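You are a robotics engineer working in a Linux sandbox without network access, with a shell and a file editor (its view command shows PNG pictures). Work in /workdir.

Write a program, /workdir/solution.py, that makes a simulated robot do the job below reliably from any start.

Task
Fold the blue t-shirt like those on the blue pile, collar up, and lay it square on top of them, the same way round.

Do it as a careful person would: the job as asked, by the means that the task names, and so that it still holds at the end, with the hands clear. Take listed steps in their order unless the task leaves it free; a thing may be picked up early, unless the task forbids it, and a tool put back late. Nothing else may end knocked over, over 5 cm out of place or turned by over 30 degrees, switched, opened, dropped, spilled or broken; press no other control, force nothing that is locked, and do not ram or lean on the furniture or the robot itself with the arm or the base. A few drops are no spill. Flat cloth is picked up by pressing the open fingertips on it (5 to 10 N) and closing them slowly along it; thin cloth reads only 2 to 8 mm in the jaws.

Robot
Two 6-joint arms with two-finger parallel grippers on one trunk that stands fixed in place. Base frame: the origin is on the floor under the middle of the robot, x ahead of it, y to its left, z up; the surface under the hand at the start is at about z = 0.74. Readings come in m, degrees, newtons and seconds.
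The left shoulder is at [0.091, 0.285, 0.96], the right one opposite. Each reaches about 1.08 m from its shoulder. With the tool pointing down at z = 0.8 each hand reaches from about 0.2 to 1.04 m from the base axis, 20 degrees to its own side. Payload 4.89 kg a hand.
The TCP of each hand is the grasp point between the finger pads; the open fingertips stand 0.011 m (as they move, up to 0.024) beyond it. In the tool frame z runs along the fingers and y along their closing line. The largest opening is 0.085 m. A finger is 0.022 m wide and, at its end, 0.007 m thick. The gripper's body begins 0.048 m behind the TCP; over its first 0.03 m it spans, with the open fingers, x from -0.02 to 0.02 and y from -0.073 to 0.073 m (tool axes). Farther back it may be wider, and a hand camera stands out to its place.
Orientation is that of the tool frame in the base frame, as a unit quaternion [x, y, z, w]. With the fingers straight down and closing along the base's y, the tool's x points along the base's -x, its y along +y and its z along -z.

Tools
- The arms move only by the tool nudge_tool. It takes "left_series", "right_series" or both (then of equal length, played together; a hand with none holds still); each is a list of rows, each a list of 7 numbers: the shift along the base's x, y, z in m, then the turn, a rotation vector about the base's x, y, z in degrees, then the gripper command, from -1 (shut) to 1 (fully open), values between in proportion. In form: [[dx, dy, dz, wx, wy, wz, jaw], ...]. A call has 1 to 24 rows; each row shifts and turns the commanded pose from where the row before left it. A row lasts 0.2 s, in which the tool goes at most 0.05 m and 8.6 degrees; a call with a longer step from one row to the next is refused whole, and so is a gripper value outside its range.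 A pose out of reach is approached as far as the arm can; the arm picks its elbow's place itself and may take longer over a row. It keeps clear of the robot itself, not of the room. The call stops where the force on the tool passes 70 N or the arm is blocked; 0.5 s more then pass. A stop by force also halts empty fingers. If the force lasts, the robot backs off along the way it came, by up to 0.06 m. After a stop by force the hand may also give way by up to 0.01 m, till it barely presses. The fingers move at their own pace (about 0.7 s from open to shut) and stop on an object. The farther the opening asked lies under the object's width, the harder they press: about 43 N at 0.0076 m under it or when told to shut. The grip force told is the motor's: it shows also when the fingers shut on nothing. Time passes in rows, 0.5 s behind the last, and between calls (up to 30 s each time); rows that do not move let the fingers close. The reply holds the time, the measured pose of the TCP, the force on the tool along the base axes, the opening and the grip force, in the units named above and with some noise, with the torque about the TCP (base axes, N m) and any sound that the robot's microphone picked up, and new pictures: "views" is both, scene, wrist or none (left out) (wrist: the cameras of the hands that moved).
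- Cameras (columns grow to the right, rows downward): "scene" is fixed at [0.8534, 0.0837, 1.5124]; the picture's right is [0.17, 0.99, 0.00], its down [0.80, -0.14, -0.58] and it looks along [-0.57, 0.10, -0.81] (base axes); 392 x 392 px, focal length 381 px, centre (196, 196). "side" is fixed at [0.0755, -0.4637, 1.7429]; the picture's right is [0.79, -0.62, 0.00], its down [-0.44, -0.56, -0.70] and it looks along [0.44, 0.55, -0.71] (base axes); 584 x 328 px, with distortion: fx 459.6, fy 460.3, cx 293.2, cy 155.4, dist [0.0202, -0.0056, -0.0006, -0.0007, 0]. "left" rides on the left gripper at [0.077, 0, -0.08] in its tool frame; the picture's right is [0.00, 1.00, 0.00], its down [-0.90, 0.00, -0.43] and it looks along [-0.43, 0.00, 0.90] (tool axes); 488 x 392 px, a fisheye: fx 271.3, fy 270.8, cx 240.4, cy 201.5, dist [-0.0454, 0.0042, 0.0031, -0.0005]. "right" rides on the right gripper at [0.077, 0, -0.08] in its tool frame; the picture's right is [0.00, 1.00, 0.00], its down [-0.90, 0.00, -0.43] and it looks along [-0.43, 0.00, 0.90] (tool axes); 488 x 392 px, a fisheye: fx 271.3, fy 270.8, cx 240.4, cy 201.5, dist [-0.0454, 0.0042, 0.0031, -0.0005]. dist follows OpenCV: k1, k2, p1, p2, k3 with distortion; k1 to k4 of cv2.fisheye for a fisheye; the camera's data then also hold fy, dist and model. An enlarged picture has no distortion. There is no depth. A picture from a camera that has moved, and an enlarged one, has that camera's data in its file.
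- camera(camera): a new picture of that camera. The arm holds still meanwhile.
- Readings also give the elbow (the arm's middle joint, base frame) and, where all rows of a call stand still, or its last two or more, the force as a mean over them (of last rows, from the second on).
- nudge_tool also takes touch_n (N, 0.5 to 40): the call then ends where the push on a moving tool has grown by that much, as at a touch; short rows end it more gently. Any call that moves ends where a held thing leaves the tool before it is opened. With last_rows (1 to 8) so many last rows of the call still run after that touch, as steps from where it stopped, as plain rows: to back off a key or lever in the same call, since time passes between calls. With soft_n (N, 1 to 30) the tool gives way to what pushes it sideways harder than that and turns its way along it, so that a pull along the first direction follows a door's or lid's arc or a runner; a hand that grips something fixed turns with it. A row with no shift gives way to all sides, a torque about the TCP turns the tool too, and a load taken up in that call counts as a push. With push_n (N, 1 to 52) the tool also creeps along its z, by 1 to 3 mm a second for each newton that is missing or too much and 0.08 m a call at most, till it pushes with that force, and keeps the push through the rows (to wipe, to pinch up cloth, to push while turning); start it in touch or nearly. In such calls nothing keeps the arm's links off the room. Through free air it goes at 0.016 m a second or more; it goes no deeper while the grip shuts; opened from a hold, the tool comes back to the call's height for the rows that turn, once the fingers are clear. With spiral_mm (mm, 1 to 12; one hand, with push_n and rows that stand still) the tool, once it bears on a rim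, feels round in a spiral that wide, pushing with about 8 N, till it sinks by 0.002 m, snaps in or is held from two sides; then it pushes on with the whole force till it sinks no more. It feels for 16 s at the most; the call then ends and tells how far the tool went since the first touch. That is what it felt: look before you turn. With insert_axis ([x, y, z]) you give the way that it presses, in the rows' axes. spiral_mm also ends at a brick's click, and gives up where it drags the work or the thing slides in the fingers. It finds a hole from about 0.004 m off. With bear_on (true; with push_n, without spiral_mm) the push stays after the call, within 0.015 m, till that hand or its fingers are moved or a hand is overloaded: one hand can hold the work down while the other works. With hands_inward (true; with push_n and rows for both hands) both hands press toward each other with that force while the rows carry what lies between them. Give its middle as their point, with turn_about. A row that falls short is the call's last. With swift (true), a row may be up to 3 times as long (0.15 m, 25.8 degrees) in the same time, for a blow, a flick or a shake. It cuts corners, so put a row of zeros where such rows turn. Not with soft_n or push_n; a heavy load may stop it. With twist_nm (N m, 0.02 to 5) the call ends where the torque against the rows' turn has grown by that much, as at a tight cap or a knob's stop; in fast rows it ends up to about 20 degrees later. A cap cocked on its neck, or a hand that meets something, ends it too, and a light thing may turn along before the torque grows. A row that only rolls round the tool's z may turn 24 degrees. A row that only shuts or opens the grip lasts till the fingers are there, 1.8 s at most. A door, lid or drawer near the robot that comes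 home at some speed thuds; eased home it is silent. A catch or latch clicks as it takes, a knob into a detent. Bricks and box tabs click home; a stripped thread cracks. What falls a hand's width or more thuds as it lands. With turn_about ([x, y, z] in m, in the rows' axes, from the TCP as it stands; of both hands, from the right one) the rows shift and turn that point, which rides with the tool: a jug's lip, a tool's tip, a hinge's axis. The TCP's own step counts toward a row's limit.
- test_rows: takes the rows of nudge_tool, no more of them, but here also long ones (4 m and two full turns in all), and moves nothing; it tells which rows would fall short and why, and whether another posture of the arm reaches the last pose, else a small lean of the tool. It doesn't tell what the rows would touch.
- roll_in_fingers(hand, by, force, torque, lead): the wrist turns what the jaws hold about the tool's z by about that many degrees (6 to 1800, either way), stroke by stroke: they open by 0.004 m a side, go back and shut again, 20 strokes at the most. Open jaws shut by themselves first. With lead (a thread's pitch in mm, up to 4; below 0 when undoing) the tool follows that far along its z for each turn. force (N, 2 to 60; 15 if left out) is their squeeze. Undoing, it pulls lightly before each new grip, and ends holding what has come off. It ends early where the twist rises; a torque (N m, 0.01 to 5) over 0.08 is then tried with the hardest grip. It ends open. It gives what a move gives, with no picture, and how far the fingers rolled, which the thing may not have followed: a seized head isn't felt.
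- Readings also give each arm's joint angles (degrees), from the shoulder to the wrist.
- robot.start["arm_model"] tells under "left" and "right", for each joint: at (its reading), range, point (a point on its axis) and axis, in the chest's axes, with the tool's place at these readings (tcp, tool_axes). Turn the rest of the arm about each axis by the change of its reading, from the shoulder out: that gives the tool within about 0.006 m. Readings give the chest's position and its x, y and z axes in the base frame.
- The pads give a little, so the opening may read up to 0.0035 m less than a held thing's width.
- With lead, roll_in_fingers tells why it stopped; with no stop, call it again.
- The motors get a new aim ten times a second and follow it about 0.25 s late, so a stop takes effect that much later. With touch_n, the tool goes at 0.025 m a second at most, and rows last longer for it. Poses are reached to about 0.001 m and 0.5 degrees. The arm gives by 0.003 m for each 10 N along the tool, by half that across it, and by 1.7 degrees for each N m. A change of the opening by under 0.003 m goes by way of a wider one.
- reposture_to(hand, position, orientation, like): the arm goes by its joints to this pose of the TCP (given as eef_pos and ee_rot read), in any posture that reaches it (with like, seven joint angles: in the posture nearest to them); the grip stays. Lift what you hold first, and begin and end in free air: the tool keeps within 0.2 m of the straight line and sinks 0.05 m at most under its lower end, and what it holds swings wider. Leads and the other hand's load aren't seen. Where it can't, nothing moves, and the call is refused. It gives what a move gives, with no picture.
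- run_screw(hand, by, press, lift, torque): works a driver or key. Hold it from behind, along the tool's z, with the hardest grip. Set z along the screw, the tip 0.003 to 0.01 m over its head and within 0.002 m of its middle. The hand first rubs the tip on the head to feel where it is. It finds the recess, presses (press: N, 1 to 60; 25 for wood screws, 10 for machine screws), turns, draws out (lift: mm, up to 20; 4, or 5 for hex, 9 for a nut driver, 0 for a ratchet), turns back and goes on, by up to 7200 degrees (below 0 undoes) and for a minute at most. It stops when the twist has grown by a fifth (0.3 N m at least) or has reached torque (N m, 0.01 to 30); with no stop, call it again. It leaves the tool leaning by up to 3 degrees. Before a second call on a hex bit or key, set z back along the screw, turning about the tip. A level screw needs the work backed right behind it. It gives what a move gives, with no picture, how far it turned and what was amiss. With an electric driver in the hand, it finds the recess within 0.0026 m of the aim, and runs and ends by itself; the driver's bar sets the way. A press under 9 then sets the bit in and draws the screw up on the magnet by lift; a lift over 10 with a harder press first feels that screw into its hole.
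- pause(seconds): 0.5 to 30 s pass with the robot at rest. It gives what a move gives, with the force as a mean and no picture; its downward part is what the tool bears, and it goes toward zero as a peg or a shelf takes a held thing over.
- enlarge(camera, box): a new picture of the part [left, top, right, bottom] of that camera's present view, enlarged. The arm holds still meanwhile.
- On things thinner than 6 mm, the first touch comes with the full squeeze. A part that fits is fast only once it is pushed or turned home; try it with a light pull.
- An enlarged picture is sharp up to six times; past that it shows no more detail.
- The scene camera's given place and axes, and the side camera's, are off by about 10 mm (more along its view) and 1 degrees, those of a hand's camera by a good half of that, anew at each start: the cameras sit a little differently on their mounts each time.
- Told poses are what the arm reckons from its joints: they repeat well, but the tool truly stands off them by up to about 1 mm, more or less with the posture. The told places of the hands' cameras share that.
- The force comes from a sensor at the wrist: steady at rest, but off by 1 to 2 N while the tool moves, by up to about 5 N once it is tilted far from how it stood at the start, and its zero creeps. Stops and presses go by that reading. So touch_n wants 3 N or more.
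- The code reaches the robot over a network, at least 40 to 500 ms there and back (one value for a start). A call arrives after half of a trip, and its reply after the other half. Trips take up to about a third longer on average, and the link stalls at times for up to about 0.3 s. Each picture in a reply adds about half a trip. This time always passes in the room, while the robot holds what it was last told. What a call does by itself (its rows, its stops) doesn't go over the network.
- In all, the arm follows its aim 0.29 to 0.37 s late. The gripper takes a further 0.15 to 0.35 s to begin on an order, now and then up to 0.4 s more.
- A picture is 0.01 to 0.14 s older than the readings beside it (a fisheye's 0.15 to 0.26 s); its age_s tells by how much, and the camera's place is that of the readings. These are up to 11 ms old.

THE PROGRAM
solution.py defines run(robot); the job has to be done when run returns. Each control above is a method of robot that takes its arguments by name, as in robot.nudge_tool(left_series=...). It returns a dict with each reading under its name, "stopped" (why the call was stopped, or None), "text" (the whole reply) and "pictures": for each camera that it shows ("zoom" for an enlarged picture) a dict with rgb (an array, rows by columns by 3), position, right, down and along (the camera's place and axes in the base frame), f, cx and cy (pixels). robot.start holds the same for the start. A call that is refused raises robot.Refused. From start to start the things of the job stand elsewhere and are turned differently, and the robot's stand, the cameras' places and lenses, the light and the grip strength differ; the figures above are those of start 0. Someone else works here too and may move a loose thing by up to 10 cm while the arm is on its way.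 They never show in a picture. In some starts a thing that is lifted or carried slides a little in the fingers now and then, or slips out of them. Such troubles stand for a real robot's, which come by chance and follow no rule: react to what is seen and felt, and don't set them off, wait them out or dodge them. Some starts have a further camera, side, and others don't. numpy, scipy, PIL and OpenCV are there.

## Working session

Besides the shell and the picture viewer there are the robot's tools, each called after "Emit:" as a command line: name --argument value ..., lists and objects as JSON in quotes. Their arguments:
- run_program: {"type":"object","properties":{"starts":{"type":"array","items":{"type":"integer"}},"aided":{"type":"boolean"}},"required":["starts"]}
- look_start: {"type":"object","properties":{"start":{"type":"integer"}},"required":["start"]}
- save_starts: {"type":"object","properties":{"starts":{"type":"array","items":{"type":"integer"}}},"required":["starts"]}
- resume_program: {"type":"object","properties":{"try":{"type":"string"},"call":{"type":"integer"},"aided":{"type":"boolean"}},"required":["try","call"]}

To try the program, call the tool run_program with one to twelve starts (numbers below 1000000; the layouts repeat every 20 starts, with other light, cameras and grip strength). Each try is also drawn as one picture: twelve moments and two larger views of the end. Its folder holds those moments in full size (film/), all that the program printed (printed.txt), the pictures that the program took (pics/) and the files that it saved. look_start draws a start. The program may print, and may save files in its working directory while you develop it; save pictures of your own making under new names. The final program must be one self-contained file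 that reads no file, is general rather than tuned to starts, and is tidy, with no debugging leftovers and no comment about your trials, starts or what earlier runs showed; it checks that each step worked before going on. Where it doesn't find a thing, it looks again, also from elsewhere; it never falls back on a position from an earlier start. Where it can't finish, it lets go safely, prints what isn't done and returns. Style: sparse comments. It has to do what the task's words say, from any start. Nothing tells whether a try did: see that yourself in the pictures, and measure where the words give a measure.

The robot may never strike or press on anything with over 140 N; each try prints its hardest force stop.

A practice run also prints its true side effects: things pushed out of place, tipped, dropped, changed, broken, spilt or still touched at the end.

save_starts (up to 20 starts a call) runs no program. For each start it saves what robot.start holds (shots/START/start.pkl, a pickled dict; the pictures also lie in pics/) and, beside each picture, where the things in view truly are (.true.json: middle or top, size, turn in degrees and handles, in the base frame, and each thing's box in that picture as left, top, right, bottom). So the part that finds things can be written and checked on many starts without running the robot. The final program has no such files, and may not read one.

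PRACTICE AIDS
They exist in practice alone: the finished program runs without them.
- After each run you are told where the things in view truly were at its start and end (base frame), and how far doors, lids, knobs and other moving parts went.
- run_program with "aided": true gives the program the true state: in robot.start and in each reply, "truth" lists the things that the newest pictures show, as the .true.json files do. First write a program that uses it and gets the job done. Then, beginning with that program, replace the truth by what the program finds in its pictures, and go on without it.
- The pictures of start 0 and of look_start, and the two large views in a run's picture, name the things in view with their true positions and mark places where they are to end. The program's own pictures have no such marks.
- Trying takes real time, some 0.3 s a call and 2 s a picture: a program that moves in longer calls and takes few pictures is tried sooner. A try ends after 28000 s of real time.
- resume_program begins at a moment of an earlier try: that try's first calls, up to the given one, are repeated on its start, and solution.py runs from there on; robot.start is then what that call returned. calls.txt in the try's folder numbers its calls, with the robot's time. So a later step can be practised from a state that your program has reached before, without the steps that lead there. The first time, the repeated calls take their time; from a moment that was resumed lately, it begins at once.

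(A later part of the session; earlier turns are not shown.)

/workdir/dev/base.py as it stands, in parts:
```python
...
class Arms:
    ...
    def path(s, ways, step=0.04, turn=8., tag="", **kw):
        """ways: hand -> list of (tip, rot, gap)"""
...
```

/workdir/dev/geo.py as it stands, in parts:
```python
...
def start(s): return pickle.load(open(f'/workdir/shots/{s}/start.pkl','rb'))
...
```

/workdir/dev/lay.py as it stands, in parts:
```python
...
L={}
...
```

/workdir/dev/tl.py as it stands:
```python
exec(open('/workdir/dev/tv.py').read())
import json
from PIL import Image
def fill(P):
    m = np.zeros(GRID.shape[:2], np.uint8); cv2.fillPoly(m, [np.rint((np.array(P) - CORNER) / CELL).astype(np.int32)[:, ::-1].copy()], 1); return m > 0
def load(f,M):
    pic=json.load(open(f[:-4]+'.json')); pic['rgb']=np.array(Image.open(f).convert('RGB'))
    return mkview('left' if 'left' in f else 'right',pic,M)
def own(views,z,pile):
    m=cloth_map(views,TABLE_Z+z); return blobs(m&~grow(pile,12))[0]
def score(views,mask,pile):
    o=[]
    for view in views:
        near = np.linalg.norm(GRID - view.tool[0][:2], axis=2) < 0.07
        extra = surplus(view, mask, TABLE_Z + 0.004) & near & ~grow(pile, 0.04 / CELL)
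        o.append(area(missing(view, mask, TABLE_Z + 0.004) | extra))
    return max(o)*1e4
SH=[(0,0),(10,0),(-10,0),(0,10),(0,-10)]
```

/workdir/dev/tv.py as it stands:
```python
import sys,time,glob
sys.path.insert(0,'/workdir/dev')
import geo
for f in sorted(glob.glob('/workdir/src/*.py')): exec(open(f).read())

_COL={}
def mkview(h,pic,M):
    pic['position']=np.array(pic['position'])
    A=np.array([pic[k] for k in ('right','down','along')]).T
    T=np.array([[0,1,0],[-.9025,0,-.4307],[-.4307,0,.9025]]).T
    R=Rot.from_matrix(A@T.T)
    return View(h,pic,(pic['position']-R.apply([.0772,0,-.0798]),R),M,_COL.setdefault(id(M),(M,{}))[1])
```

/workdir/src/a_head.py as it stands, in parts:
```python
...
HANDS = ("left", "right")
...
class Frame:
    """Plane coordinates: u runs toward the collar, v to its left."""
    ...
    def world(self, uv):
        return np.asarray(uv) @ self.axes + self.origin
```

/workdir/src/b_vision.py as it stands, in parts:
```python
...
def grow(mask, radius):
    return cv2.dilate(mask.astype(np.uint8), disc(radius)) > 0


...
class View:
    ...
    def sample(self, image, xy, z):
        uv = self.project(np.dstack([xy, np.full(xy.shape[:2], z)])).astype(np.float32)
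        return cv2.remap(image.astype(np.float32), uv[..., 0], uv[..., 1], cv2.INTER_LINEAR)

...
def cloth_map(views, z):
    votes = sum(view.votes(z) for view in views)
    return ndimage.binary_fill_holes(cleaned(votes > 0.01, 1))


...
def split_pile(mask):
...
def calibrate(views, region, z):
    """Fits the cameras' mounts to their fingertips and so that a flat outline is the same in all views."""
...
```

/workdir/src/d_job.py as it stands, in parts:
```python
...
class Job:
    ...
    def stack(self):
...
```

Emit:
run_program --starts '[41204,42305,43406,44509,45610,46712,47815,48916,49019,251104,362209,873316]'

```text
start 41204: the program ran to its end; ended at 185 s after 90 calls; force stops 0; side effects: none; picture: runs/037_start41204/film.png
truly, at the start (base frame, m): blue t-shirt middle [0.501, 0.02, 0.742], its own corners (two of the hem, then the upper outer ends) [[0.289, -0.171, 0.742], [0.253, 0.16, 0.742], [0.588, 0.283, 0.743], [0.642, -0.219, 0.743]], the middle of its top edge [0.703, 0.042, 0.742], 100% lying open; white order tray middle [0.4, -0.385, 0.76], turned -90.0 degrees; folded blue t-shirt middle [0.484, 0.4, 0.771], turned -79.0 degrees; folded blue t-shirt middle [0.494, 0.412, 0.75], turned -81.0 degrees
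truly, at the end (base frame, m): blue t-shirt middle [0.477, 0.403, 0.793], its own corners (two of the hem, then the upper outer ends) [[0.563, 0.446, 0.792], [0.574, 0.382, 0.79], [0.5, 0.46, 0.791], [0.507, 0.357, 0.795]], the middle of its top edge [0.588, 0.428, 0.783], 27% lying open; folded blue t-shirt middle [0.484, 0.4, 0.771], turned -79.0 degrees; folded blue t-shirt middle [0.494, 0.412, 0.75], turned -81.0 degrees; white order tray middle [0.4, -0.385, 0.76], turned -90.0 degrees
The shirt lies folded on the pile.

start 42305: the program ran to its end; ended at 176 s after 87 calls; force stops 0; side effects: none; picture: runs/037_start42305/film.png
truly, at the start (base frame, m): blue t-shirt middle [0.501, 0.064, 0.742], its own corners (two of the hem, then the upper outer ends) [[0.287, -0.124, 0.742], [0.255, 0.207, 0.742], [0.591, 0.326, 0.743], [0.64, -0.177, 0.743]], the middle of its top edge [0.703, 0.083, 0.742], 100% lying open; folded blue t-shirt middle [0.442, 0.458, 0.771], turned -75.0 degrees; folded blue t-shirt middle [0.452, 0.47, 0.75], turned -78.0 degrees; white order tray middle [0.4, -0.335, 0.76], turned -90.0 degrees
truly, at the end (base frame, m): blue t-shirt middle [0.428, 0.471, 0.794], its own corners (two of the hem, then the upper outer ends) [[0.497, 0.528, 0.79], [0.525, 0.419, 0.788], [0.448, 0.506, 0.787], [0.43, 0.438, 0.791]], the middle of its top edge [0.539, 0.502, 0.783], 28% lying open; folded blue t-shirt middle [0.442, 0.458, 0.771], turned -75.0 degrees; white order tray middle [0.4, -0.335, 0.76], turned -90.0 degrees; folded blue t-shirt middle [0.452, 0.47, 0.75], turned -78.0 degrees
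The shirt lies folded on the pile.

start 43406: the program ran to its end; ended at 202 s after 86 calls; force stops 0; side effects: none; picture: runs/037_start43406/film.png
truly, at the start (base frame, m): blue t-shirt middle [0.527, 0.03, 0.742], its own corners (two of the hem, then the upper outer ends) [[0.305, -0.148, 0.742], [0.287, 0.184, 0.742], [0.628, 0.289, 0.743], [0.654, -0.215, 0.742]], the middle of its top edge [0.73, 0.041, 0.742], 100% lying open; folded blue t-shirt middle [0.398, 0.418, 0.771], turned -98.0 degrees; white order tray middle [0.45, -0.385, 0.76], turned -90.0 degrees; folded blue t-shirt middle [0.408, 0.415, 0.75], turned -100.0 degrees
truly, at the end (base frame, m): blue t-shirt middle [0.392, 0.427, 0.794], its own corners (two of the hem, then the upper outer ends) [[0.481, 0.451, 0.791], [0.472, 0.361, 0.788], [0.407, 0.458, 0.786], [0.386, 0.397, 0.79]], the middle of its top edge [0.502, 0.416, 0.786], 27% lying open; folded blue t-shirt middle [0.398, 0.422, 0.771], turned -98.0 degrees; folded blue t-shirt middle [0.408, 0.418, 0.75], turned -100.0 degrees; white order tray middle [0.45, -0.385, 0.76], turned -90.0 degrees
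The shirt lies folded on the pile.

start 44509: the program ran to its end; ended at 187 s after 89 calls; force stops 0; side effects: none; picture: runs/037_start44509/film.png
truly, at the start (base frame, m): blue t-shirt middle [0.562, 0.011, 0.742], its own corners (two of the hem, then the upper outer ends) [[0.341, -0.169, 0.742], [0.321, 0.163, 0.742], [0.661, 0.27, 0.743], [0.693, -0.233, 0.743]], the middle of its top edge [0.764, 0.024, 0.742], 100% lying open; folded blue t-shirt middle [0.471, 0.42, 0.771], turned -86.0 degrees; folded blue t-shirt middle [0.483, 0.426, 0.75], turned -88.0 degrees; white order tray middle [0.45, -0.385, 0.76], turned -90.0 degrees
truly, at the end (base frame, m): blue t-shirt middle [0.467, 0.417, 0.794], its own corners (two of the hem, then the upper outer ends) [[0.542, 0.463, 0.79], [0.561, 0.382, 0.79], [0.485, 0.457, 0.787], [0.468, 0.384, 0.79]], the middle of its top edge [0.578, 0.434, 0.783], 27% lying open; folded blue t-shirt middle [0.471, 0.419, 0.771], turned -86.0 degrees; folded blue t-shirt middle [0.483, 0.426, 0.75], turned -88.0 degrees; white order tray middle [0.45, -0.385, 0.76], turned -90.0 degrees
The shirt lies folded on the pile.

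start 45610: the program ran to its end; ended at 214 s after 99 calls; force stops 0; side effects: none; picture: runs/037_start45610/film.png
truly, at the start (base frame, m): blue t-shirt middle [0.42, 0.02, 0.742], its own corners (two of the hem, then the upper outer ends) [[0.186, -0.143, 0.742], [0.191, 0.19, 0.742], [0.539, 0.27, 0.743], [0.531, -0.234, 0.743]], the middle of its top edge [0.623, 0.017, 0.742], 100% lying open; white order tray middle [0.4, -0.385, 0.76], turned -90.0 degrees; folded blue t-shirt middle [0.377, 0.427, 0.771], turned -83.0 degrees; folded blue t-shirt middle [0.389, 0.436, 0.75], turned -86.0 degrees
truly, at the end (base frame, m): blue t-shirt middle [0.367, 0.428, 0.793], its own corners (two of the hem, then the upper outer ends) [[0.455, 0.471, 0.789], [0.465, 0.395, 0.791], [0.379, 0.47, 0.787], [0.368, 0.391, 0.795]], the middle of its top edge [0.475, 0.442, 0.783], 27% lying open; folded blue t-shirt middle [0.377, 0.427, 0.771], turned -83.0 degrees; folded blue t-shirt middle [0.389, 0.436, 0.75], turned -86.0 degrees; white order tray middle [0.4, -0.385, 0.76], turned -90.0 degrees
The shirt lies folded on the pile.

start 46712: the program ran to its end; ended at 223 s after 98 calls; force stops 0; side effects: none; picture: runs/037_start46712/film.png
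truly, at the start (base frame, m): blue t-shirt middle [0.619, 0.129, 0.742], its own corners (two of the hem, then the upper outer ends) [[0.396, -0.049, 0.742], [0.379, 0.284, 0.742], [0.721, 0.387, 0.743], [0.747, -0.117, 0.743]], the middle of its top edge [0.822, 0.14, 0.742], 100% lying open; folded blue t-shirt middle [0.617, 0.508, 0.771], turned -102.0 degrees; folded blue t-shirt middle [0.627, 0.506, 0.75], turned -105.0 degrees; white order tray middle [0.55, -0.285, 0.76], turned -90.0 degrees
truly, at the end (base frame, m): blue t-shirt middle [0.602, 0.507, 0.795], its own corners (two of the hem, then the upper outer ends) [[0.699, 0.54, 0.789], [0.675, 0.441, 0.793], [0.623, 0.541, 0.786], [0.594, 0.467, 0.796]], the middle of its top edge [0.713, 0.477, 0.784], 28% lying open; white order tray middle [0.55, -0.285, 0.76], turned -90.0 degrees; folded blue t-shirt middle [0.618, 0.508, 0.771], turned -102.0 degrees; folded blue t-shirt middle [0.627, 0.507, 0.75], turned -105.0 degrees
The shirt lies folded on the pile.

start 47815: the program ran to its end; ended at 184 s after 100 calls; force stops 0; side effects: none; picture: runs/037_start47815/film.png
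truly, at the start (base frame, m): blue t-shirt middle [0.476, 0.111, 0.742], its own corners (two of the hem, then the upper outer ends) [[0.247, -0.059, 0.742], [0.242, 0.274, 0.742], [0.587, 0.365, 0.743], [0.595, -0.139, 0.743]], the middle of its top edge [0.679, 0.114, 0.742], 100% lying open; folded blue t-shirt middle [0.344, 0.5, 0.771], turned -88.0 degrees; white order tray middle [0.4, -0.285, 0.76], turned -90.0 degrees; folded blue t-shirt middle [0.355, 0.505, 0.75], turned -90.0 degrees
truly, at the end (base frame, m): blue t-shirt middle [0.332, 0.505, 0.794], its own corners (two of the hem, then the upper outer ends) [[0.416, 0.549, 0.791], [0.423, 0.475, 0.791], [0.342, 0.541, 0.786], [0.328, 0.471, 0.794]], the middle of its top edge [0.441, 0.511, 0.784], 27% lying open; white order tray middle [0.4, -0.285, 0.76], turned -90.0 degrees; folded blue t-shirt middle [0.345, 0.5, 0.771], turned -88.0 degrees; folded blue t-shirt middle [0.355, 0.505, 0.75], turned -90.0 degrees
The shirt lies folded on the pile.

start 48916: the program ran to its end; ended at 178 s after 89 calls; force stops 0; side effects: none; picture: runs/037_start48916/film.png
truly, at the start (base frame, m): blue t-shirt middle [0.49, 0.009, 0.742], its own corners (two of the hem, then the upper outer ends) [[0.272, -0.175, 0.742], [0.246, 0.157, 0.742], [0.585, 0.269, 0.743], [0.624, -0.234, 0.743]], the middle of its top edge [0.692, 0.024, 0.742], 100% lying open; folded blue t-shirt middle [0.512, 0.444, 0.771], turned -89.0 degrees; folded blue t-shirt middle [0.522, 0.448, 0.75], turned -92.0 degrees; white order tray middle [0.45, -0.385, 0.76], turned -90.0 degrees
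truly, at the end (base frame, m): blue t-shirt middle [0.511, 0.446, 0.794], its own corners (two of the hem, then the upper outer ends) [[0.593, 0.484, 0.797], [0.609, 0.387, 0.792], [0.515, 0.489, 0.789], [0.495, 0.421, 0.79]], the middle of its top edge [0.609, 0.451, 0.788], 26% lying open; folded blue t-shirt middle [0.512, 0.444, 0.771], turned -89.0 degrees; folded blue t-shirt middle [0.522, 0.448, 0.75], turned -92.0 degrees; white order tray middle [0.45, -0.385, 0.76], turned -90.0 degrees
The shirt lies folded on the pile.

start 49019: the program ran to its end; ended at 180 s after 87 calls; force stops 0; side effects: none; picture: runs/037_start49019/film.png
truly, at the start (base frame, m): blue t-shirt middle [0.576, 0.128, 0.742], its own corners (two of the hem, then the upper outer ends) [[0.351, -0.047, 0.742], [0.338, 0.286, 0.742], [0.681, 0.385, 0.743], [0.701, -0.12, 0.743]], the middle of its top edge [0.779, 0.136, 0.742], 100% lying open; white order tray middle [0.5, -0.285, 0.76], turned -90.0 degrees; folded blue t-shirt middle [0.508, 0.496, 0.771], turned -95.0 degrees; folded blue t-shirt middle [0.518, 0.495, 0.75], turned -97.0 degrees
truly, at the end (base frame, m): blue t-shirt middle [0.497, 0.488, 0.792], its own corners (two of the hem, then the upper outer ends) [[0.577, 0.514, 0.79], [0.587, 0.438, 0.79], [0.523, 0.526, 0.789], [0.519, 0.437, 0.795]], the middle of its top edge [0.609, 0.489, 0.784], 29% lying open; white order tray middle [0.5, -0.285, 0.76], turned -90.0 degrees; folded blue t-shirt middle [0.508, 0.496, 0.771], turned -95.0 degrees; folded blue t-shirt middle [0.518, 0.495, 0.75], turned -97.0 degrees
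The shirt lies folded on the pile.

start 251104: the program ran to its end; ended at 176 s after 89 calls; force stops 0; side effects: none; picture: runs/037_start251104/film.png
truly, at the start (base frame, m): blue t-shirt middle [0.501, 0.02, 0.742], its own corners (two of the hem, then the upper outer ends) [[0.289, -0.171, 0.742], [0.253, 0.16, 0.742], [0.588, 0.283, 0.743], [0.642, -0.219, 0.743]], the middle of its top edge [0.703, 0.042, 0.742], 100% lying open; folded blue t-shirt middle [0.484, 0.4, 0.771], turned -79.0 degrees; folded blue t-shirt middle [0.494, 0.412, 0.75], turned -81.0 degrees; white order tray middle [0.4, -0.385, 0.76], turned -90.0 degrees
truly, at the end (base frame, m): blue t-shirt middle [0.48, 0.399, 0.793], its own corners (two of the hem, then the upper outer ends) [[0.564, 0.439, 0.791], [0.587, 0.365, 0.791], [0.5, 0.44, 0.789], [0.495, 0.354, 0.794]], the middle of its top edge [0.584, 0.419, 0.784], 27% lying open; folded blue t-shirt middle [0.484, 0.4, 0.771], turned -79.0 degrees; folded blue t-shirt middle [0.494, 0.412, 0.75], turned -81.0 degrees; white order tray middle [0.4, -0.385, 0.76], turned -90.0 degrees
The shirt lies folded on the pile.

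start 362209: the program ran to its end; ended at 173 s after 88 calls; force stops 0; side effects: none; picture: runs/037_start362209/film.png
truly, at the start (base frame, m): blue t-shirt middle [0.562, 0.012, 0.742], its own corners (two of the hem, then the upper outer ends) [[0.342, -0.169, 0.742], [0.32, 0.163, 0.742], [0.661, 0.271, 0.743], [0.693, -0.233, 0.743]], the middle of its top edge [0.764, 0.024, 0.742], 100% lying open; white order tray middle [0.45, -0.385, 0.76], turned -90.0 degrees; folded blue t-shirt middle [0.47, 0.42, 0.771], turned -86.0 degrees; folded blue t-shirt middle [0.483, 0.427, 0.75], turned -88.0 degrees
truly, at the end (base frame, m): blue t-shirt middle [0.461, 0.428, 0.793], its own corners (two of the hem, then the upper outer ends) [[0.533, 0.479, 0.795], [0.563, 0.386, 0.793], [0.49, 0.464, 0.787], [0.473, 0.389, 0.802]], the middle of its top edge [0.57, 0.435, 0.786], 28% lying open; folded blue t-shirt middle [0.47, 0.42, 0.771], turned -86.0 degrees; folded blue t-shirt middle [0.483, 0.427, 0.75], turned -88.0 degrees; white order tray middle [0.45, -0.385, 0.76], turned -90.0 degrees
The shirt lies folded on the pile.

start 873316: the program ran to its end; ended at 190 s after 91 calls; force stops 0; side effects: none; picture: runs/037_start873316/film.png
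truly, at the start (base frame, m): blue t-shirt middle [0.49, 0.008, 0.742], its own corners (two of the hem, then the upper outer ends) [[0.272, -0.175, 0.742], [0.246, 0.157, 0.742], [0.585, 0.269, 0.743], [0.624, -0.234, 0.743]], the middle of its top edge [0.692, 0.024, 0.742], 100% lying open; white order tray middle [0.45, -0.385, 0.76], turned -90.0 degrees; folded blue t-shirt middle [0.512, 0.444, 0.771], turned -89.0 degrees; folded blue t-shirt middle [0.522, 0.447, 0.75], turned -92.0 degrees
truly, at the end (base frame, m): blue t-shirt middle [0.503, 0.448, 0.794], its own corners (two of the hem, then the upper outer ends) [[0.593, 0.485, 0.792], [0.605, 0.409, 0.793], [0.522, 0.494, 0.792], [0.525, 0.399, 0.798]], the middle of its top edge [0.612, 0.443, 0.783], 27% lying open; folded blue t-shirt middle [0.512, 0.444, 0.771], turned -89.0 degrees; folded blue t-shirt middle [0.522, 0.447, 0.75], turned -92.0 degrees; white order tray middle [0.45, -0.385, 0.76], turned -90.0 degrees
The shirt lies folded on the pile.
```

```bash
cd /workdir && python3 dev/meas.py 037
```

```text
 41204 before u -113.. 106 v  -90..  94 c -6,  1 L 212 W 177 yaw  0.8 | after u -113.. 117 v  -98.. 101 c -2,  4 L 220 W 188 yaw -2.2
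 42305 before u -112.. 106 v  -90..  92 c -5,  0 L 210 W 177 yaw  0.7 | after u -113.. 115 v  -89.. 115 c -4, 13 L 217 W 195 yaw -0.7
 43406 before u -111.. 108 v  -90..  92 c -4,  1 L 210 W 177 yaw  0.6 | after u -106.. 115 v  -99.. 108 c  1,  7 L 210 W 195 yaw  0.1
 44509 before u -112.. 107 v  -89..  94 c -4,  2 L 212 W 177 yaw  0.6 | after u -106.. 122 v -103.. 101 c  3, -2 L 215 W 198 yaw  0.9
 45610 before u -114.. 104 v  -91..  92 c -7, -0 L 211 W 177 yaw  0.8 | after u -112.. 110 v -101.. 102 c -5,  1 L 214 W 192 yaw -2.3
 46712 before u -110.. 107 v  -90..  94 c -3,  2 L 211 W 178 yaw  0.0 | after u -108.. 112 v -108.. 101 c -3, -3 L 211 W 198 yaw -1.8
 47815 before u -110.. 109 v  -91..  92 c -3, -0 L 211 W 177 yaw  0.8 | after u -111.. 108 v  -98.. 103 c -4,  4 L 213 W 190 yaw -2.4
 48916 before u -110.. 107 v  -91..  91 c -4,  0 L 209 W 176 yaw -0.1 | after u -106.. 113 v  -99..  99 c  1,  1 L 210 W 191 yaw -1.0
 49019 before u -114.. 106 v  -89..  94 c -6,  1 L 212 W 177 yaw  1.0 | after u -118.. 117 v -111..  93 c -5, -9 L 219 W 192 yaw  1.9
251104 before u -114.. 106 v  -88..  96 c -6,  2 L 212 W 177 yaw  1.3 | after u -110.. 115 v -106.. 103 c -3,  0 L 214 W 195 yaw -3.7
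362209 before u -110.. 108 v  -90..  92 c -3,  0 L 211 W 177 yaw  0.6 | after u -111.. 115 v  -93.. 105 c -2,  7 L 216 W 192 yaw -2.0
873316 before u -111.. 107 v  -90..  93 c -4,  2 L 212 W 175 yaw  2.3 | after u -107.. 113 v  -95.. 102 c -1,  4 L 211 W 192 yaw -1.5
  mean before u -112.. 107 v  -90..  93 c -5,  1 L 211 W 177 yaw  0.8 | after u -110.. 114 v -100.. 103 c -2,  2 L 214 W 193 yaw -1.2
   std before u    1..   1 v    1..   1 c  1,  1 L   1 W   1 yaw  0.6 | after u    4..   3 v    6..   5 c  2,  5 L   3 W   3 yaw  1.5
```

View /workdir/my/m.png

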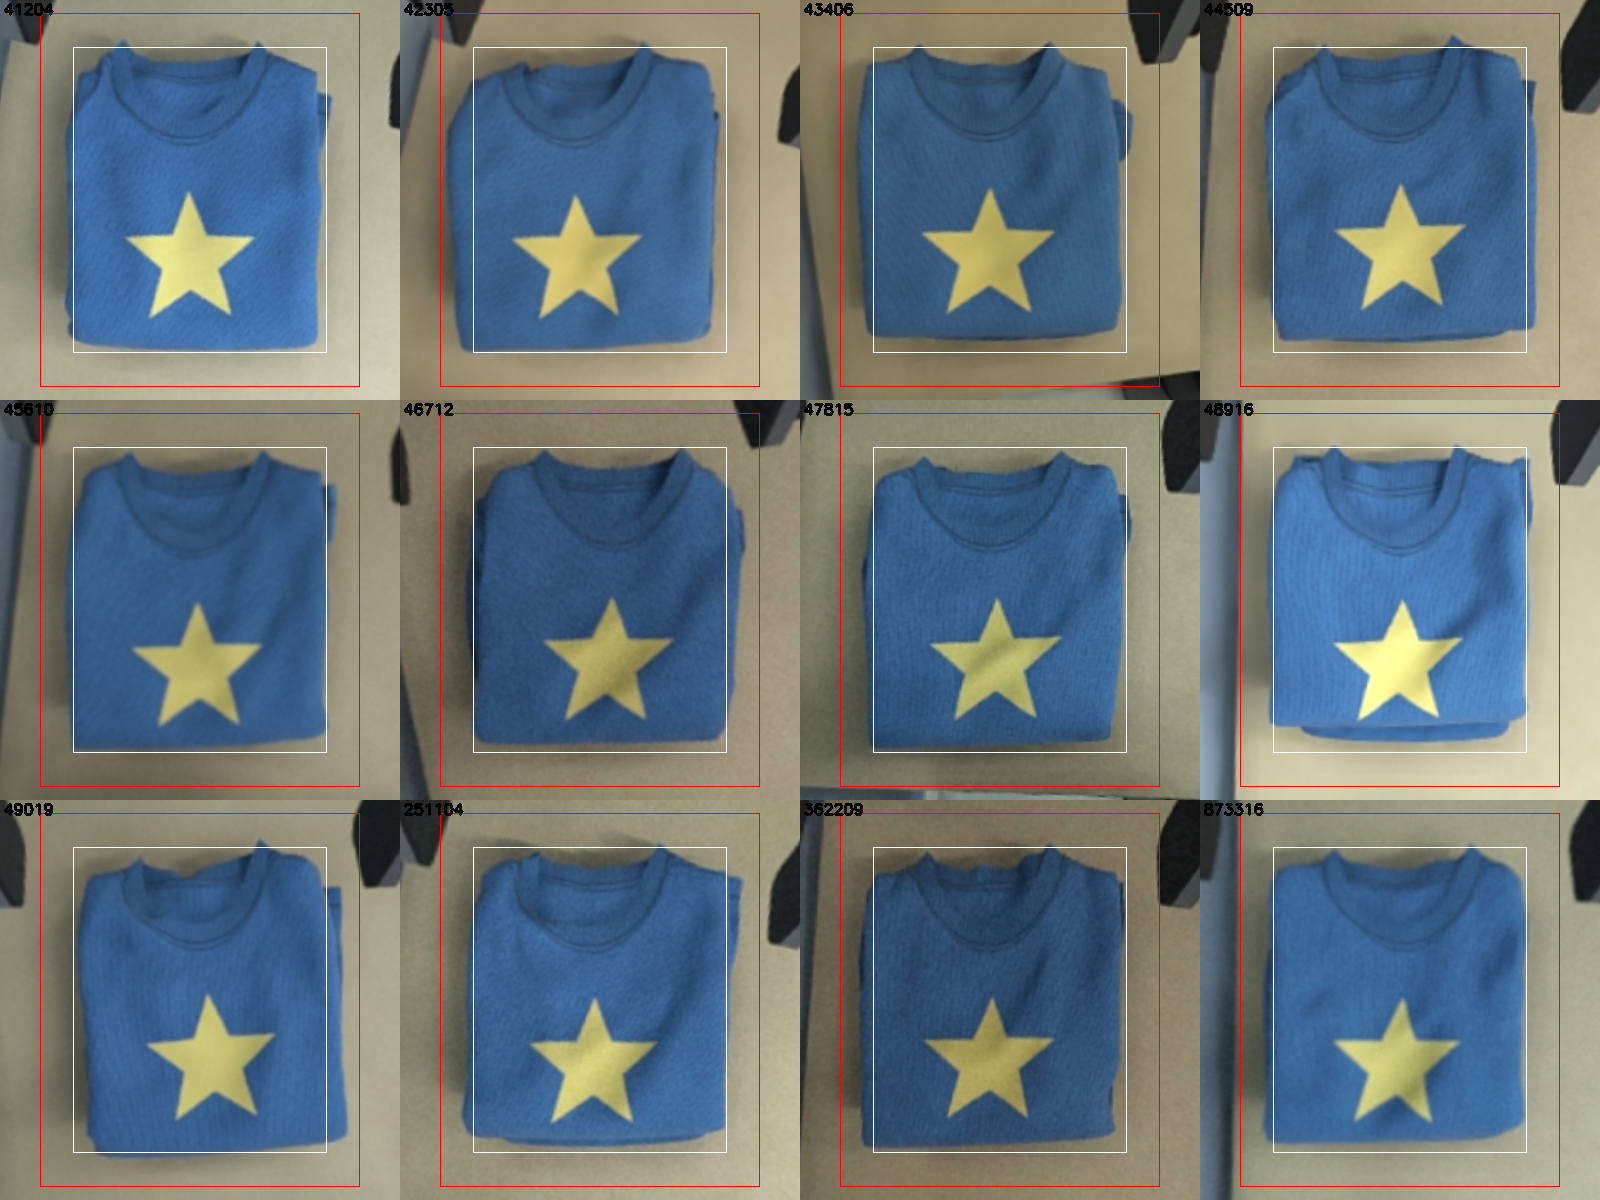

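```bash
cd /workdir && cat dev/meas.py; ls runs/037_start43406/pics | tail -5; ls runs/037_start43406/film
```

```text
exec(open('/workdir/dev/tl.py').read())
import re,sys
sys.path.insert(0,'/workdir/dev')
from lay import L
ims=[];R=[]
for d in sorted(glob.glob(f'/workdir/runs/{sys.argv[1]}*'),key=lambda f:int(re.search(r'start(\d+)',f)[1])):
    n=int(re.search(r'start(\d+)',d)[1]); l=L[n%20]; F=Frame(l['pile'],l['pyaw'])
    M={h:np.zeros(6) for h in HANDS}
    fs=[f for f in sorted(glob.glob(d+'/pics/*.png')) if '/000_' not in f and 'zoom' not in f]
    views=[load(f,M) for f in fs[:6]]
    s,p=split_pile(cloth_map(views,.742)); calibrate(views,grow(s,15)&~grow(p,20),.742)
    lf=[f for f in fs[6:] if 'left' in f]
    out=[]
    for f,z in ((lf[0],.772),(lf[-1],.790)):
        v=load(f,M); m=cloth_map([v],z); core=[c for c in blobs(shrink(m,20)) if lookup(c,F.origin)][0]; m=blobs(m&grow(core,32))[0]
        uv=F.local(outline(m))*1000; b=Box(m,F.yaw); c=F.local(b.frame.origin)*1000
        out.append([uv[:,0].min(),uv[:,0].max(),uv[:,1].min(),uv[:,1].max(),*c,b.length*1000,b.width*1000,b.frame.yaw-F.yaw])
    R.append(out); fmt='u%5.0f..%4.0f v%5.0f..%4.0f c%3.0f,%3.0f L%4.0f W%4.0f yaw%5.1f'
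    print('%6d'%n,'before',fmt%tuple(out[0]),'| after',fmt%tuple(out[1]))
    g=np.stack(np.meshgrid(np.linspace(.15,-.15,400),np.linspace(.15,-.15,400),indexing='ij'),-1)
    im=np.ascontiguousarray(np.clip(v.sample(np.asarray(v.pic['rgb']),F.world(g),.790),0,255).astype(np.uint8)[...,::-1])
    k=400/.3
    for e,col in ((0,(255,255,255)),(.025,(0,0,255))): cv2.rectangle(im,(int(200-(.0945+e)*k),int(200-(.1145+e)*k)),(int(200+(.0945+e)*k),int(200+(.1145+e)*k)),col,1)
    cv2.putText(im,str(n),(3,14),0,.5,(0,0,0),2); ims.append(im)
for f in (np.mean,np.std): r=f(R,axis=0); print('%6s'%f.__name__,'before',fmt%tuple(r[0]),'| after',fmt%tuple(r[1]))
while len(ims)%4: ims.append(0*ims[0])
cv2.imwrite('/workdir/my/m.png',np.vstack([np.hstack(ims[i:i+4]) for i in range(0,len(ims),4)]))
089_right.png
099_right.json
099_right.png
110_left.json
110_left.png
00_0s.png
01_19s.png
02_33s.png
03_49s.png
04_60s.png
05_82s.png
06_95s.png
07_113s.png
08_127s.png
09_156s.png
10_177s.png
11_202s.png
```

```bash
cd /workdir && cat > dev/close.py <<'E'
exec(open('/workdir/dev/tl.py').read())
import re,sys
sys.path.insert(0,'/workdir/dev')
from lay import L
rows=[]
for d in sys.argv[1:]:
    n=int(re.search(r'start(\d+)',d)[1]); l=L[n%20]; F=Frame(l['pile'],l['pyaw'])
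    M={h:np.zeros(6) for h in HANDS}
    fs=[f for f in sorted(glob.glob(d+'/pics/*.png')) if '/000_' not in f and 'zoom' not in f]
    views=[load(f,M) for f in fs[:6]]
    s,p=split_pile(cloth_map(views,.742)); calibrate(views,grow(s,15)&~grow(p,20),.742)
    lf=[f for f in fs[6:] if 'left' in f]; ims=[]
    for f,z in ((lf[0],.775),(lf[-1],.790)):
        v=load(f,M)
        g=np.stack(np.meshgrid(np.linspace(.14,-.14,700),np.linspace(.14,-.14,700),indexing='ij'),-1)
        im=np.ascontiguousarray(np.clip(1.3*v.sample(np.asarray(v.pic['rgb']),F.world(g),z),0,255).astype(np.uint8)[...,::-1])
        for i in range(0,700,25):
            for j in range(0,700,25): cv2.circle(im,(i,j),1,(255,255,255),-1)
        cv2.putText(im,str(n),(3,18),0,.7,(0,0,0),2); ims.append(im)
    rows.append(np.hstack(ims))
cv2.imwrite('/workdir/my/close.png',np.vstack(rows))
E
python3 dev/close.py runs/037_start43406 runs/037_start48916
```

```text
(no output)
```

View /workdir/my/close.png

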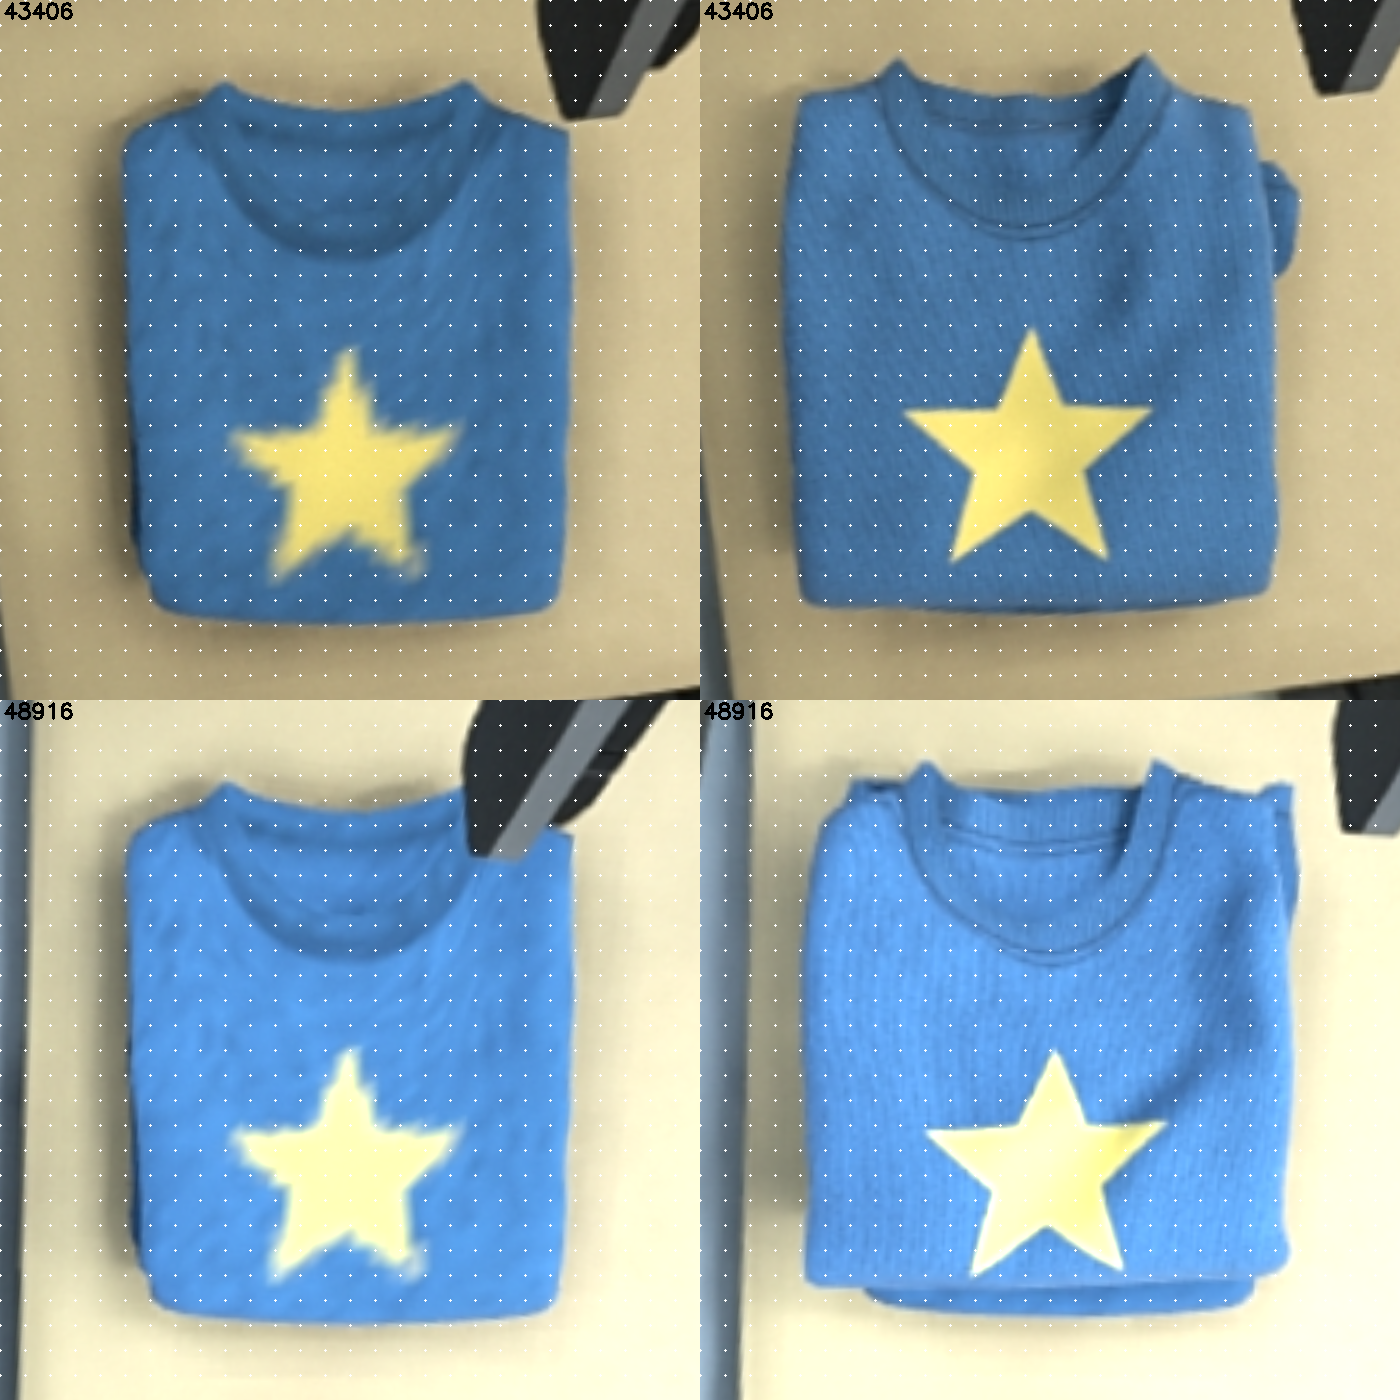

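```bash
cd /workdir && cp my/m.png my/m037.png && python3 dev/meas.py 032 | tail -2 && cp my/m.png my/m032.png && python3 dev/meas.py 031 | tail -2 && cp my/m.png my/m031.png; ls old dev runs | head -150; diff old/solution_036.py solution.py
```

```text
  mean before u -112.. 107 v  -89..  94 c -5,  2 L 212 W 178 yaw  1.0 | after u -116.. 113 v -104.. 101 c -5, -1 L 215 W 194 yaw  0.5
   std before u    1..   1 v    1..   1 c  1,  1 L   1 W   1 yaw  0.5 | after u    7..   4 v    5..   6 c  5,  4 L   3 W   3 yaw  3.5
  mean before u -112.. 108 v  -90..  93 c -4,  1 L 212 W 178 yaw  0.6 | after u -108.. 118 v  -99.. 108 c  1,  7 L 216 W 195 yaw -3.2
   std before u    1..   1 v    1..   1 c  1,  1 L   1 W   1 yaw  0.4 | after u    2..   4 v    4..   6 c  3,  4 L   3 W   5 yaw  1.3
dev:
base.py
big.py
close.py
crop.py
d_job_flipcarry.py
dbg.py
e1.py
e10.py
e11.py
e12.py
e13.py
e14.py
e15.py
e16.py
e17.py
e18.py
e2.py
e20.py
e21.py
e22.py
e23.py
e24.py
e25.py
e3.py
e4.py
e5.py
e6.py
e7.py
e8.py
e9.py
ends.py
ext.py
f1.py
f2.py
f3.py
f4.py
fuzz.py
geo.py
kin.py
lay.py
layouts.json
lg.sh
meas.py
mk.sh
off.py
pick.py
pk.py
pk0.py
reg.py
replay.py
seq.py
sheet.py
t1.py
t10.py
t11.py
t12.py
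t13.py
t14.py
t15.py
t16.py
t17.py
t18.py
t19.py
t2.py
t3.py
t4.py
t5.py
t6.py
t7.py
t8.py
t9.py
tf.py
tl.py
tv.py

old:
solution_031.py
solution_032.py
solution_036.py
src_024
src_026
src_028
src_030
src_031
src_032
src_036

runs:
002_start0
003_start0
004_start0
005_start0
006_start0
007_start0
008_start0
009_start0
009_start1
010_start0
010_start10
010_start12
010_start9
011_start0
012_start0
013_start0
014_start0
015_start0
016_start0
017_start0
018_start0
019_start0
020_start0
021_start0
022_start0
023_start0
024_start0
024_start1
024_start10
024_start11
024_start2
024_start3
024_start4
024_start5
024_start6
024_start7
024_start8
024_start9
025_start5
026_start11
026_start12
026_start13
026_start14
026_start15
026_start16
026_start17
026_start18
026_start19
026_start2
026_start5
026_start7
027_start1
027_start10
027_start11
027_start12
027_start14
027_start15
027_start16
027_start17
027_start18
027_start3
```

View /workdir/my/m032.png

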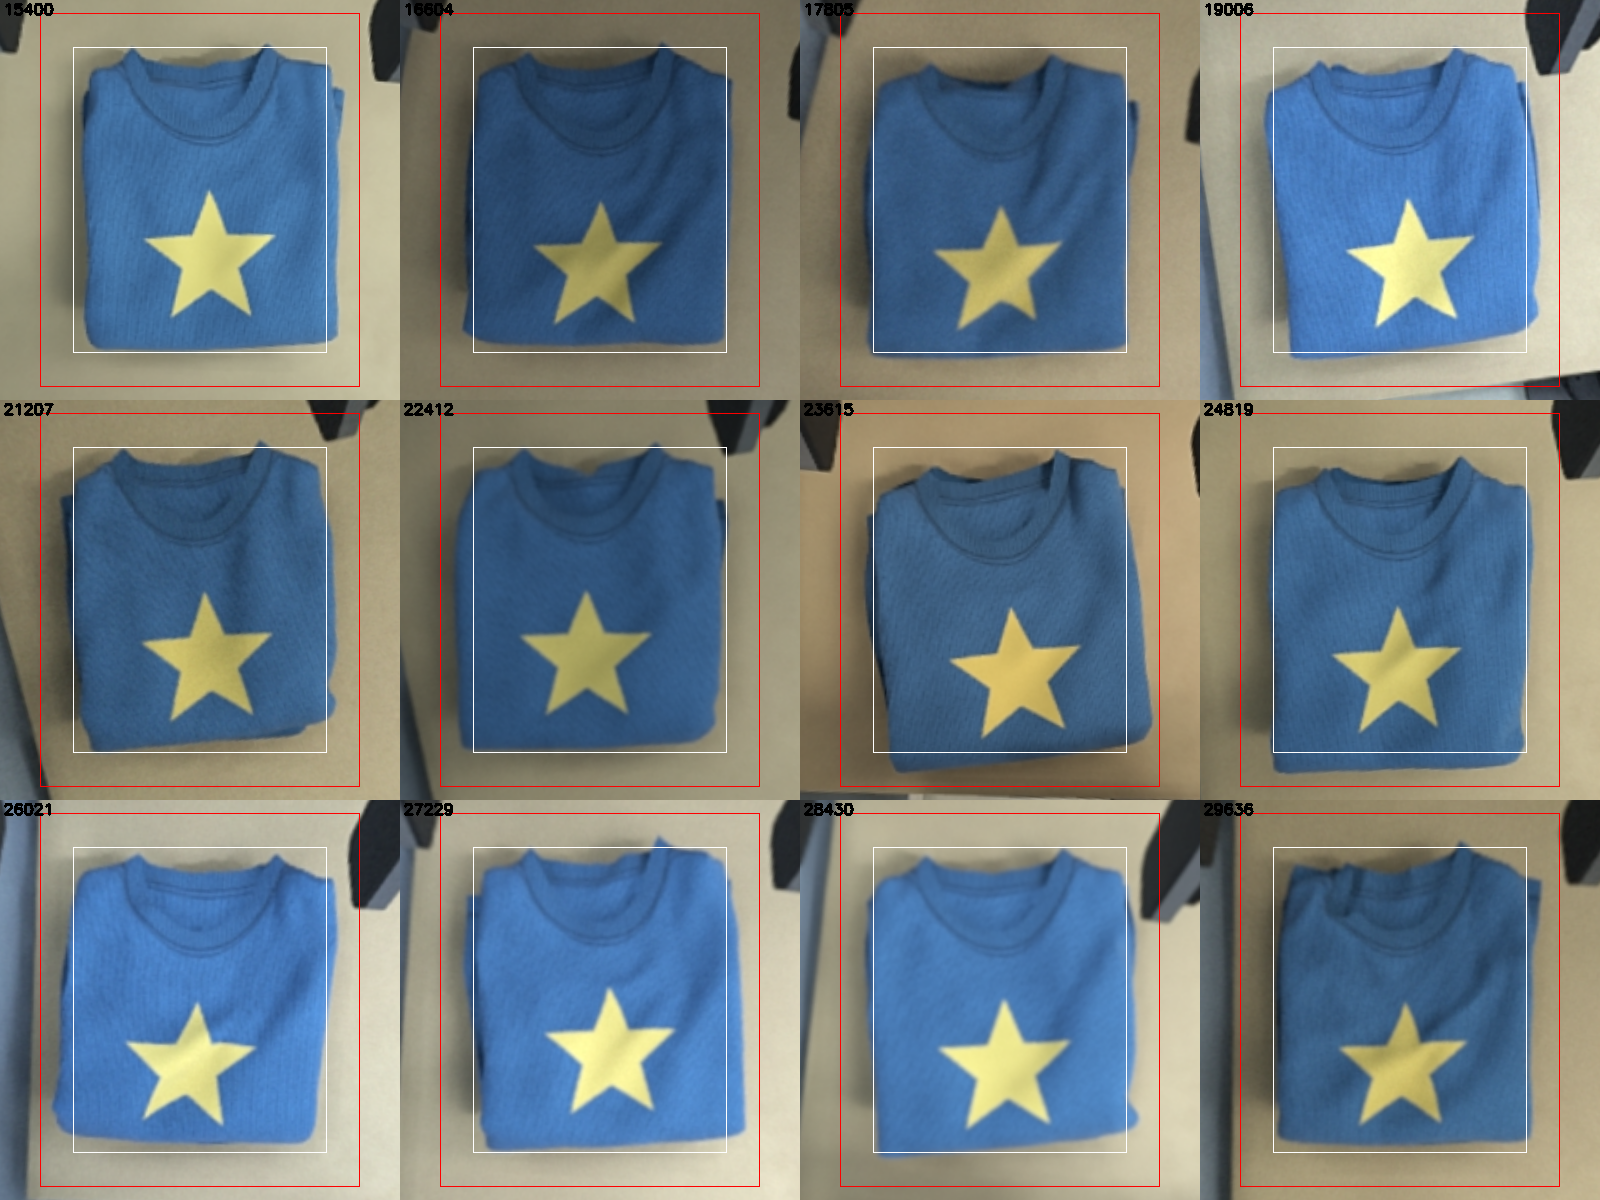

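```bash
cd /workdir && diff old/solution_031.py old/solution_032.py | grep -n -i -E "across|SKEW|target =" ; echo ---; diff old/solution_032.py solution.py | grep -n -i -E "across|SKEW|target ="; cat dev/pk.py; cat dev/pk0.py; cat dev/tl.py; sed -n 1,200p runs/037_start43406/calls.txt | cut -c1-110 | tail -50
```

```text
2:< SKEW = 5.5  # the unlike leans of the hands turn the packet between them by this much
4:> SKEW = 6.5  # the unlike leans of the hands turn the packet between them by this much
6:<             end = frame.world([u.max() - shoulder - 0.034, across])
8:>             end = frame.world([u.max() - shoulder - 0.034, across - 0.005])
10:<     target = Frame(pile.frame.origin, pile.frame.yaw + SKEW)
12:>     target = Frame(pile.frame.world([-0.003, -0.005]), pile.frame.yaw + SKEW)
---
2:< SKEW = 6.5  # the unlike leans of the hands turn the packet between them by this much
4:> SKEW = 6  # the unlike leans of the hands turn the packet between them by this much
69:<     target = Frame(pile.frame.world([-0.003, -0.005]), pile.frame.yaw + SKEW)
71:>     target = Frame(pile.frame.world([-0.001, -0.004]), pile.frame.yaw + SKEW)
exec(open('/workdir/dev/tl.py').read())
import re,sys
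ims=[]
for d in sorted(glob.glob(f'/workdir/runs/{sys.argv[1]}*'),key=lambda f:int(re.search(r'start(\d+)',f)[1])):
    n=int(re.search(r'start(\d+)',d)[1])
    M={h:np.zeros(6) for h in HANDS}
    fs=[f for f in sorted(glob.glob(d+'/pics/*.png')) if '/000_' not in f and 'zoom' not in f]
    views=[load(f,M) for f in fs[:6]]
    s,p=split_pile(cloth_map(views,.742)); calibrate(views,grow(s,15)&~grow(p,20),.742)
    pk=[f for f in fs if abs(json.load(open(f[:-4]+'.json'))['position'][2]-1.0937)<.003]
    vs=[load(f,M) for f in pk[-2:]]
    m=own(vs,.012,p); b=Box(m,180); F=b.frame
    print(n,len(pk),b.length.round(3),b.width.round(3),round(F.yaw,1),np.round(b.edge(1),3),np.round(b.edge(-1),3))
    g=np.stack(np.meshgrid(np.linspace(.14,-.14,400),np.linspace(-.14,.14,400),indexing='ij'),-1)
    I=[np.clip(v.sample(np.asarray(v.pic['rgb']),F.world(g),.752)*1.3,0,255).astype(np.uint8)[...,::-1] for v in vs]
    im=np.ascontiguousarray(np.hstack([I[0][:,:200],I[1][:,200:]]))
    cv2.putText(im,str(n),(3,14),0,.5,(0,0,0),2); ims.append(im)
while len(ims)%4: ims.append(0*ims[0])
cv2.imwrite('/workdir/my/p.png',np.vstack([np.hstack(ims[i:i+4]) for i in range(0,len(ims),4)]))
exec(open('/workdir/dev/tl.py').read())
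import re,sys
ims=[]
for d in sorted(glob.glob(f'/workdir/runs/{sys.argv[1]}*'),key=lambda f:int(re.search(r'start(\d+)',f)[1])):
    n=int(re.search(r'start(\d+)',d)[1])
    M={h:np.zeros(6) for h in HANDS}
    fs=[f for f in sorted(glob.glob(d+'/pics/*.png')) if '/000_' not in f and 'zoom' not in f]
    views=[load(f,M) for f in fs[:6]]
    s,p=split_pile(cloth_map(views,.742)); calibrate(views,grow(s,15)&~grow(p,20),.742)
    pk=[f for f in fs if abs(json.load(open(f[:-4]+'.json'))['position'][2]-1.0937)<.003]
    vs=[load(f,M) for f in pk[:2]]
    m=own(vs,.012,p); b=Box(m,0); F=b.frame
    print(n,len(pk),b.length.round(3),b.width.round(3),round(F.yaw,1),np.round(b.edge(1),3),np.round(b.edge(-1),3))
    g=np.stack(np.meshgrid(np.linspace(.14,-.14,400),np.linspace(-.14,.14,400),indexing='ij'),-1)
    I=[np.clip(v.sample(np.asarray(v.pic['rgb']),F.world(g),.752)*1.3,0,255).astype(np.uint8)[...,::-1] for v in vs]
    im=np.ascontiguousarray(np.hstack([I[0][:,:200],I[1][:,200:]]))
    cv2.putText(im,str(n),(3,14),0,.5,(0,0,0),2); ims.append(im)
while len(ims)%4: ims.append(0*ims[0])
cv2.imwrite('/workdir/my/p.png',np.vstack([np.hstack(ims[i:i+4]) for i in range(0,len(ims),4)]))
exec(open('/workdir/dev/tv.py').read())
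import json
from PIL import Image
def fill(P):
    m = np.zeros(GRID.shape[:2], np.uint8); cv2.fillPoly(m, [np.rint((np.array(P) - CORNER) / CELL).astype(np.int32)[:, ::-1].copy()], 1); return m > 0
def load(f,M):
    pic=json.load(open(f[:-4]+'.json')); pic['rgb']=np.array(Image.open(f).convert('RGB'))
    return mkview('left' if 'left' in f else 'right',pic,M)
def own(views,z,pile):
    m=cloth_map(views,TABLE_Z+z); return blobs(m&~grow(pile,12))[0]
def score(views,mask,pile):
    o=[]
    for view in views:
        near = np.linalg.norm(GRID - view.tool[0][:2], axis=2) < 0.07
        extra = surplus(view, mask, TABLE_Z + 0.004) & near & ~grow(pile, 0.04 / CELL)
        o.append(area(missing(view, mask, TABLE_Z + 0.004) | extra))
    return max(o)*1e4
SH=[(0,0),(10,0),(-10,0),(0,10),(0,-10)]
37 74.8 s camera
38 75.4 s camera
39 77.2 s nudge_tool
40 79.2 s nudge_tool
41 81.7 s nudge_tool
42 86.3 s nudge_tool
43 87.7 s nudge_tool
44 90.8 s nudge_tool
45 95.0 s nudge_tool
46 95.4 s camera
47 96.1 s camera
48 99.0 s nudge_tool
49 99.4 s camera
50 100.1 s camera
51 104.4 s nudge_tool
52 104.9 s camera
53 106.8 s nudge_tool
54 108.8 s nudge_tool
55 110.8 s nudge_tool
56 112.8 s nudge_tool
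57 118.7 s nudge_tool
58 120.1 s nudge_tool
59 121.7 s nudge_tool
60 126.2 s nudge_tool
61 126.6 s camera
62 127.3 s camera
63 130.8 s nudge_tool
64 131.3 s camera
65 138.8 s nudge_tool
66 140.0 s nudge_tool
67 140.5 s camera
68 141.2 s camera
69 142.9 s nudge_tool
70 145.0 s nudge_tool
71 147.0 s nudge_tool
72 150.0 s nudge_tool
73 155.8 s nudge_tool
74 161.8 s nudge_tool
75 163.3 s nudge_tool
76 163.8 s camera
77 167.5 s nudge_tool
78 172.6 s nudge_tool
79 176.6 s nudge_tool
80 182.4 s nudge_tool
81 188.3 s nudge_tool
82 194.2 s nudge_tool
83 196.6 s nudge_tool
84 197.0 s camera
85 199.1 s nudge_tool
86 201.4 s nudge_tool
```

```bash
cd /workdir && python3 dev/pk.py 037
```

```text
41204 4 0.227 0.178 179.2 [0.012 0.089] [-0.01  -0.089]
42305 4 0.23 0.182 180.1 [0.007 0.091] [-0.008 -0.091]
43406 4 0.229 0.182 179.8 [0.008 0.091] [-0.004 -0.091]
44509 4 0.23 0.184 180.2 [-0.006  0.092] [ 0.007 -0.092]
45610 4 0.225 0.18 179.6 [0.01 0.09] [-0.011 -0.09 ]
46712 4 0.233 0.187 180.4 [0.006 0.094] [-0.011 -0.094]
47815 4 0.228 0.181 181.3 [0.016 0.09 ] [-0.019 -0.09 ]
48916 4 0.221 0.18 180.8 [0.007 0.09 ] [-0.006 -0.09 ]
49019 4 0.23 0.182 181.4 [0.008 0.091] [-0.008 -0.091]
251104 4 0.224 0.183 180.3 [-0.007  0.091] [ 0.005 -0.091]
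362209 4 0.229 0.183 181.0 [0.01  0.091] [-0.011 -0.091]
873316 4 0.225 0.182 180.6 [-0.002  0.091] [ 0.001 -0.091]
```

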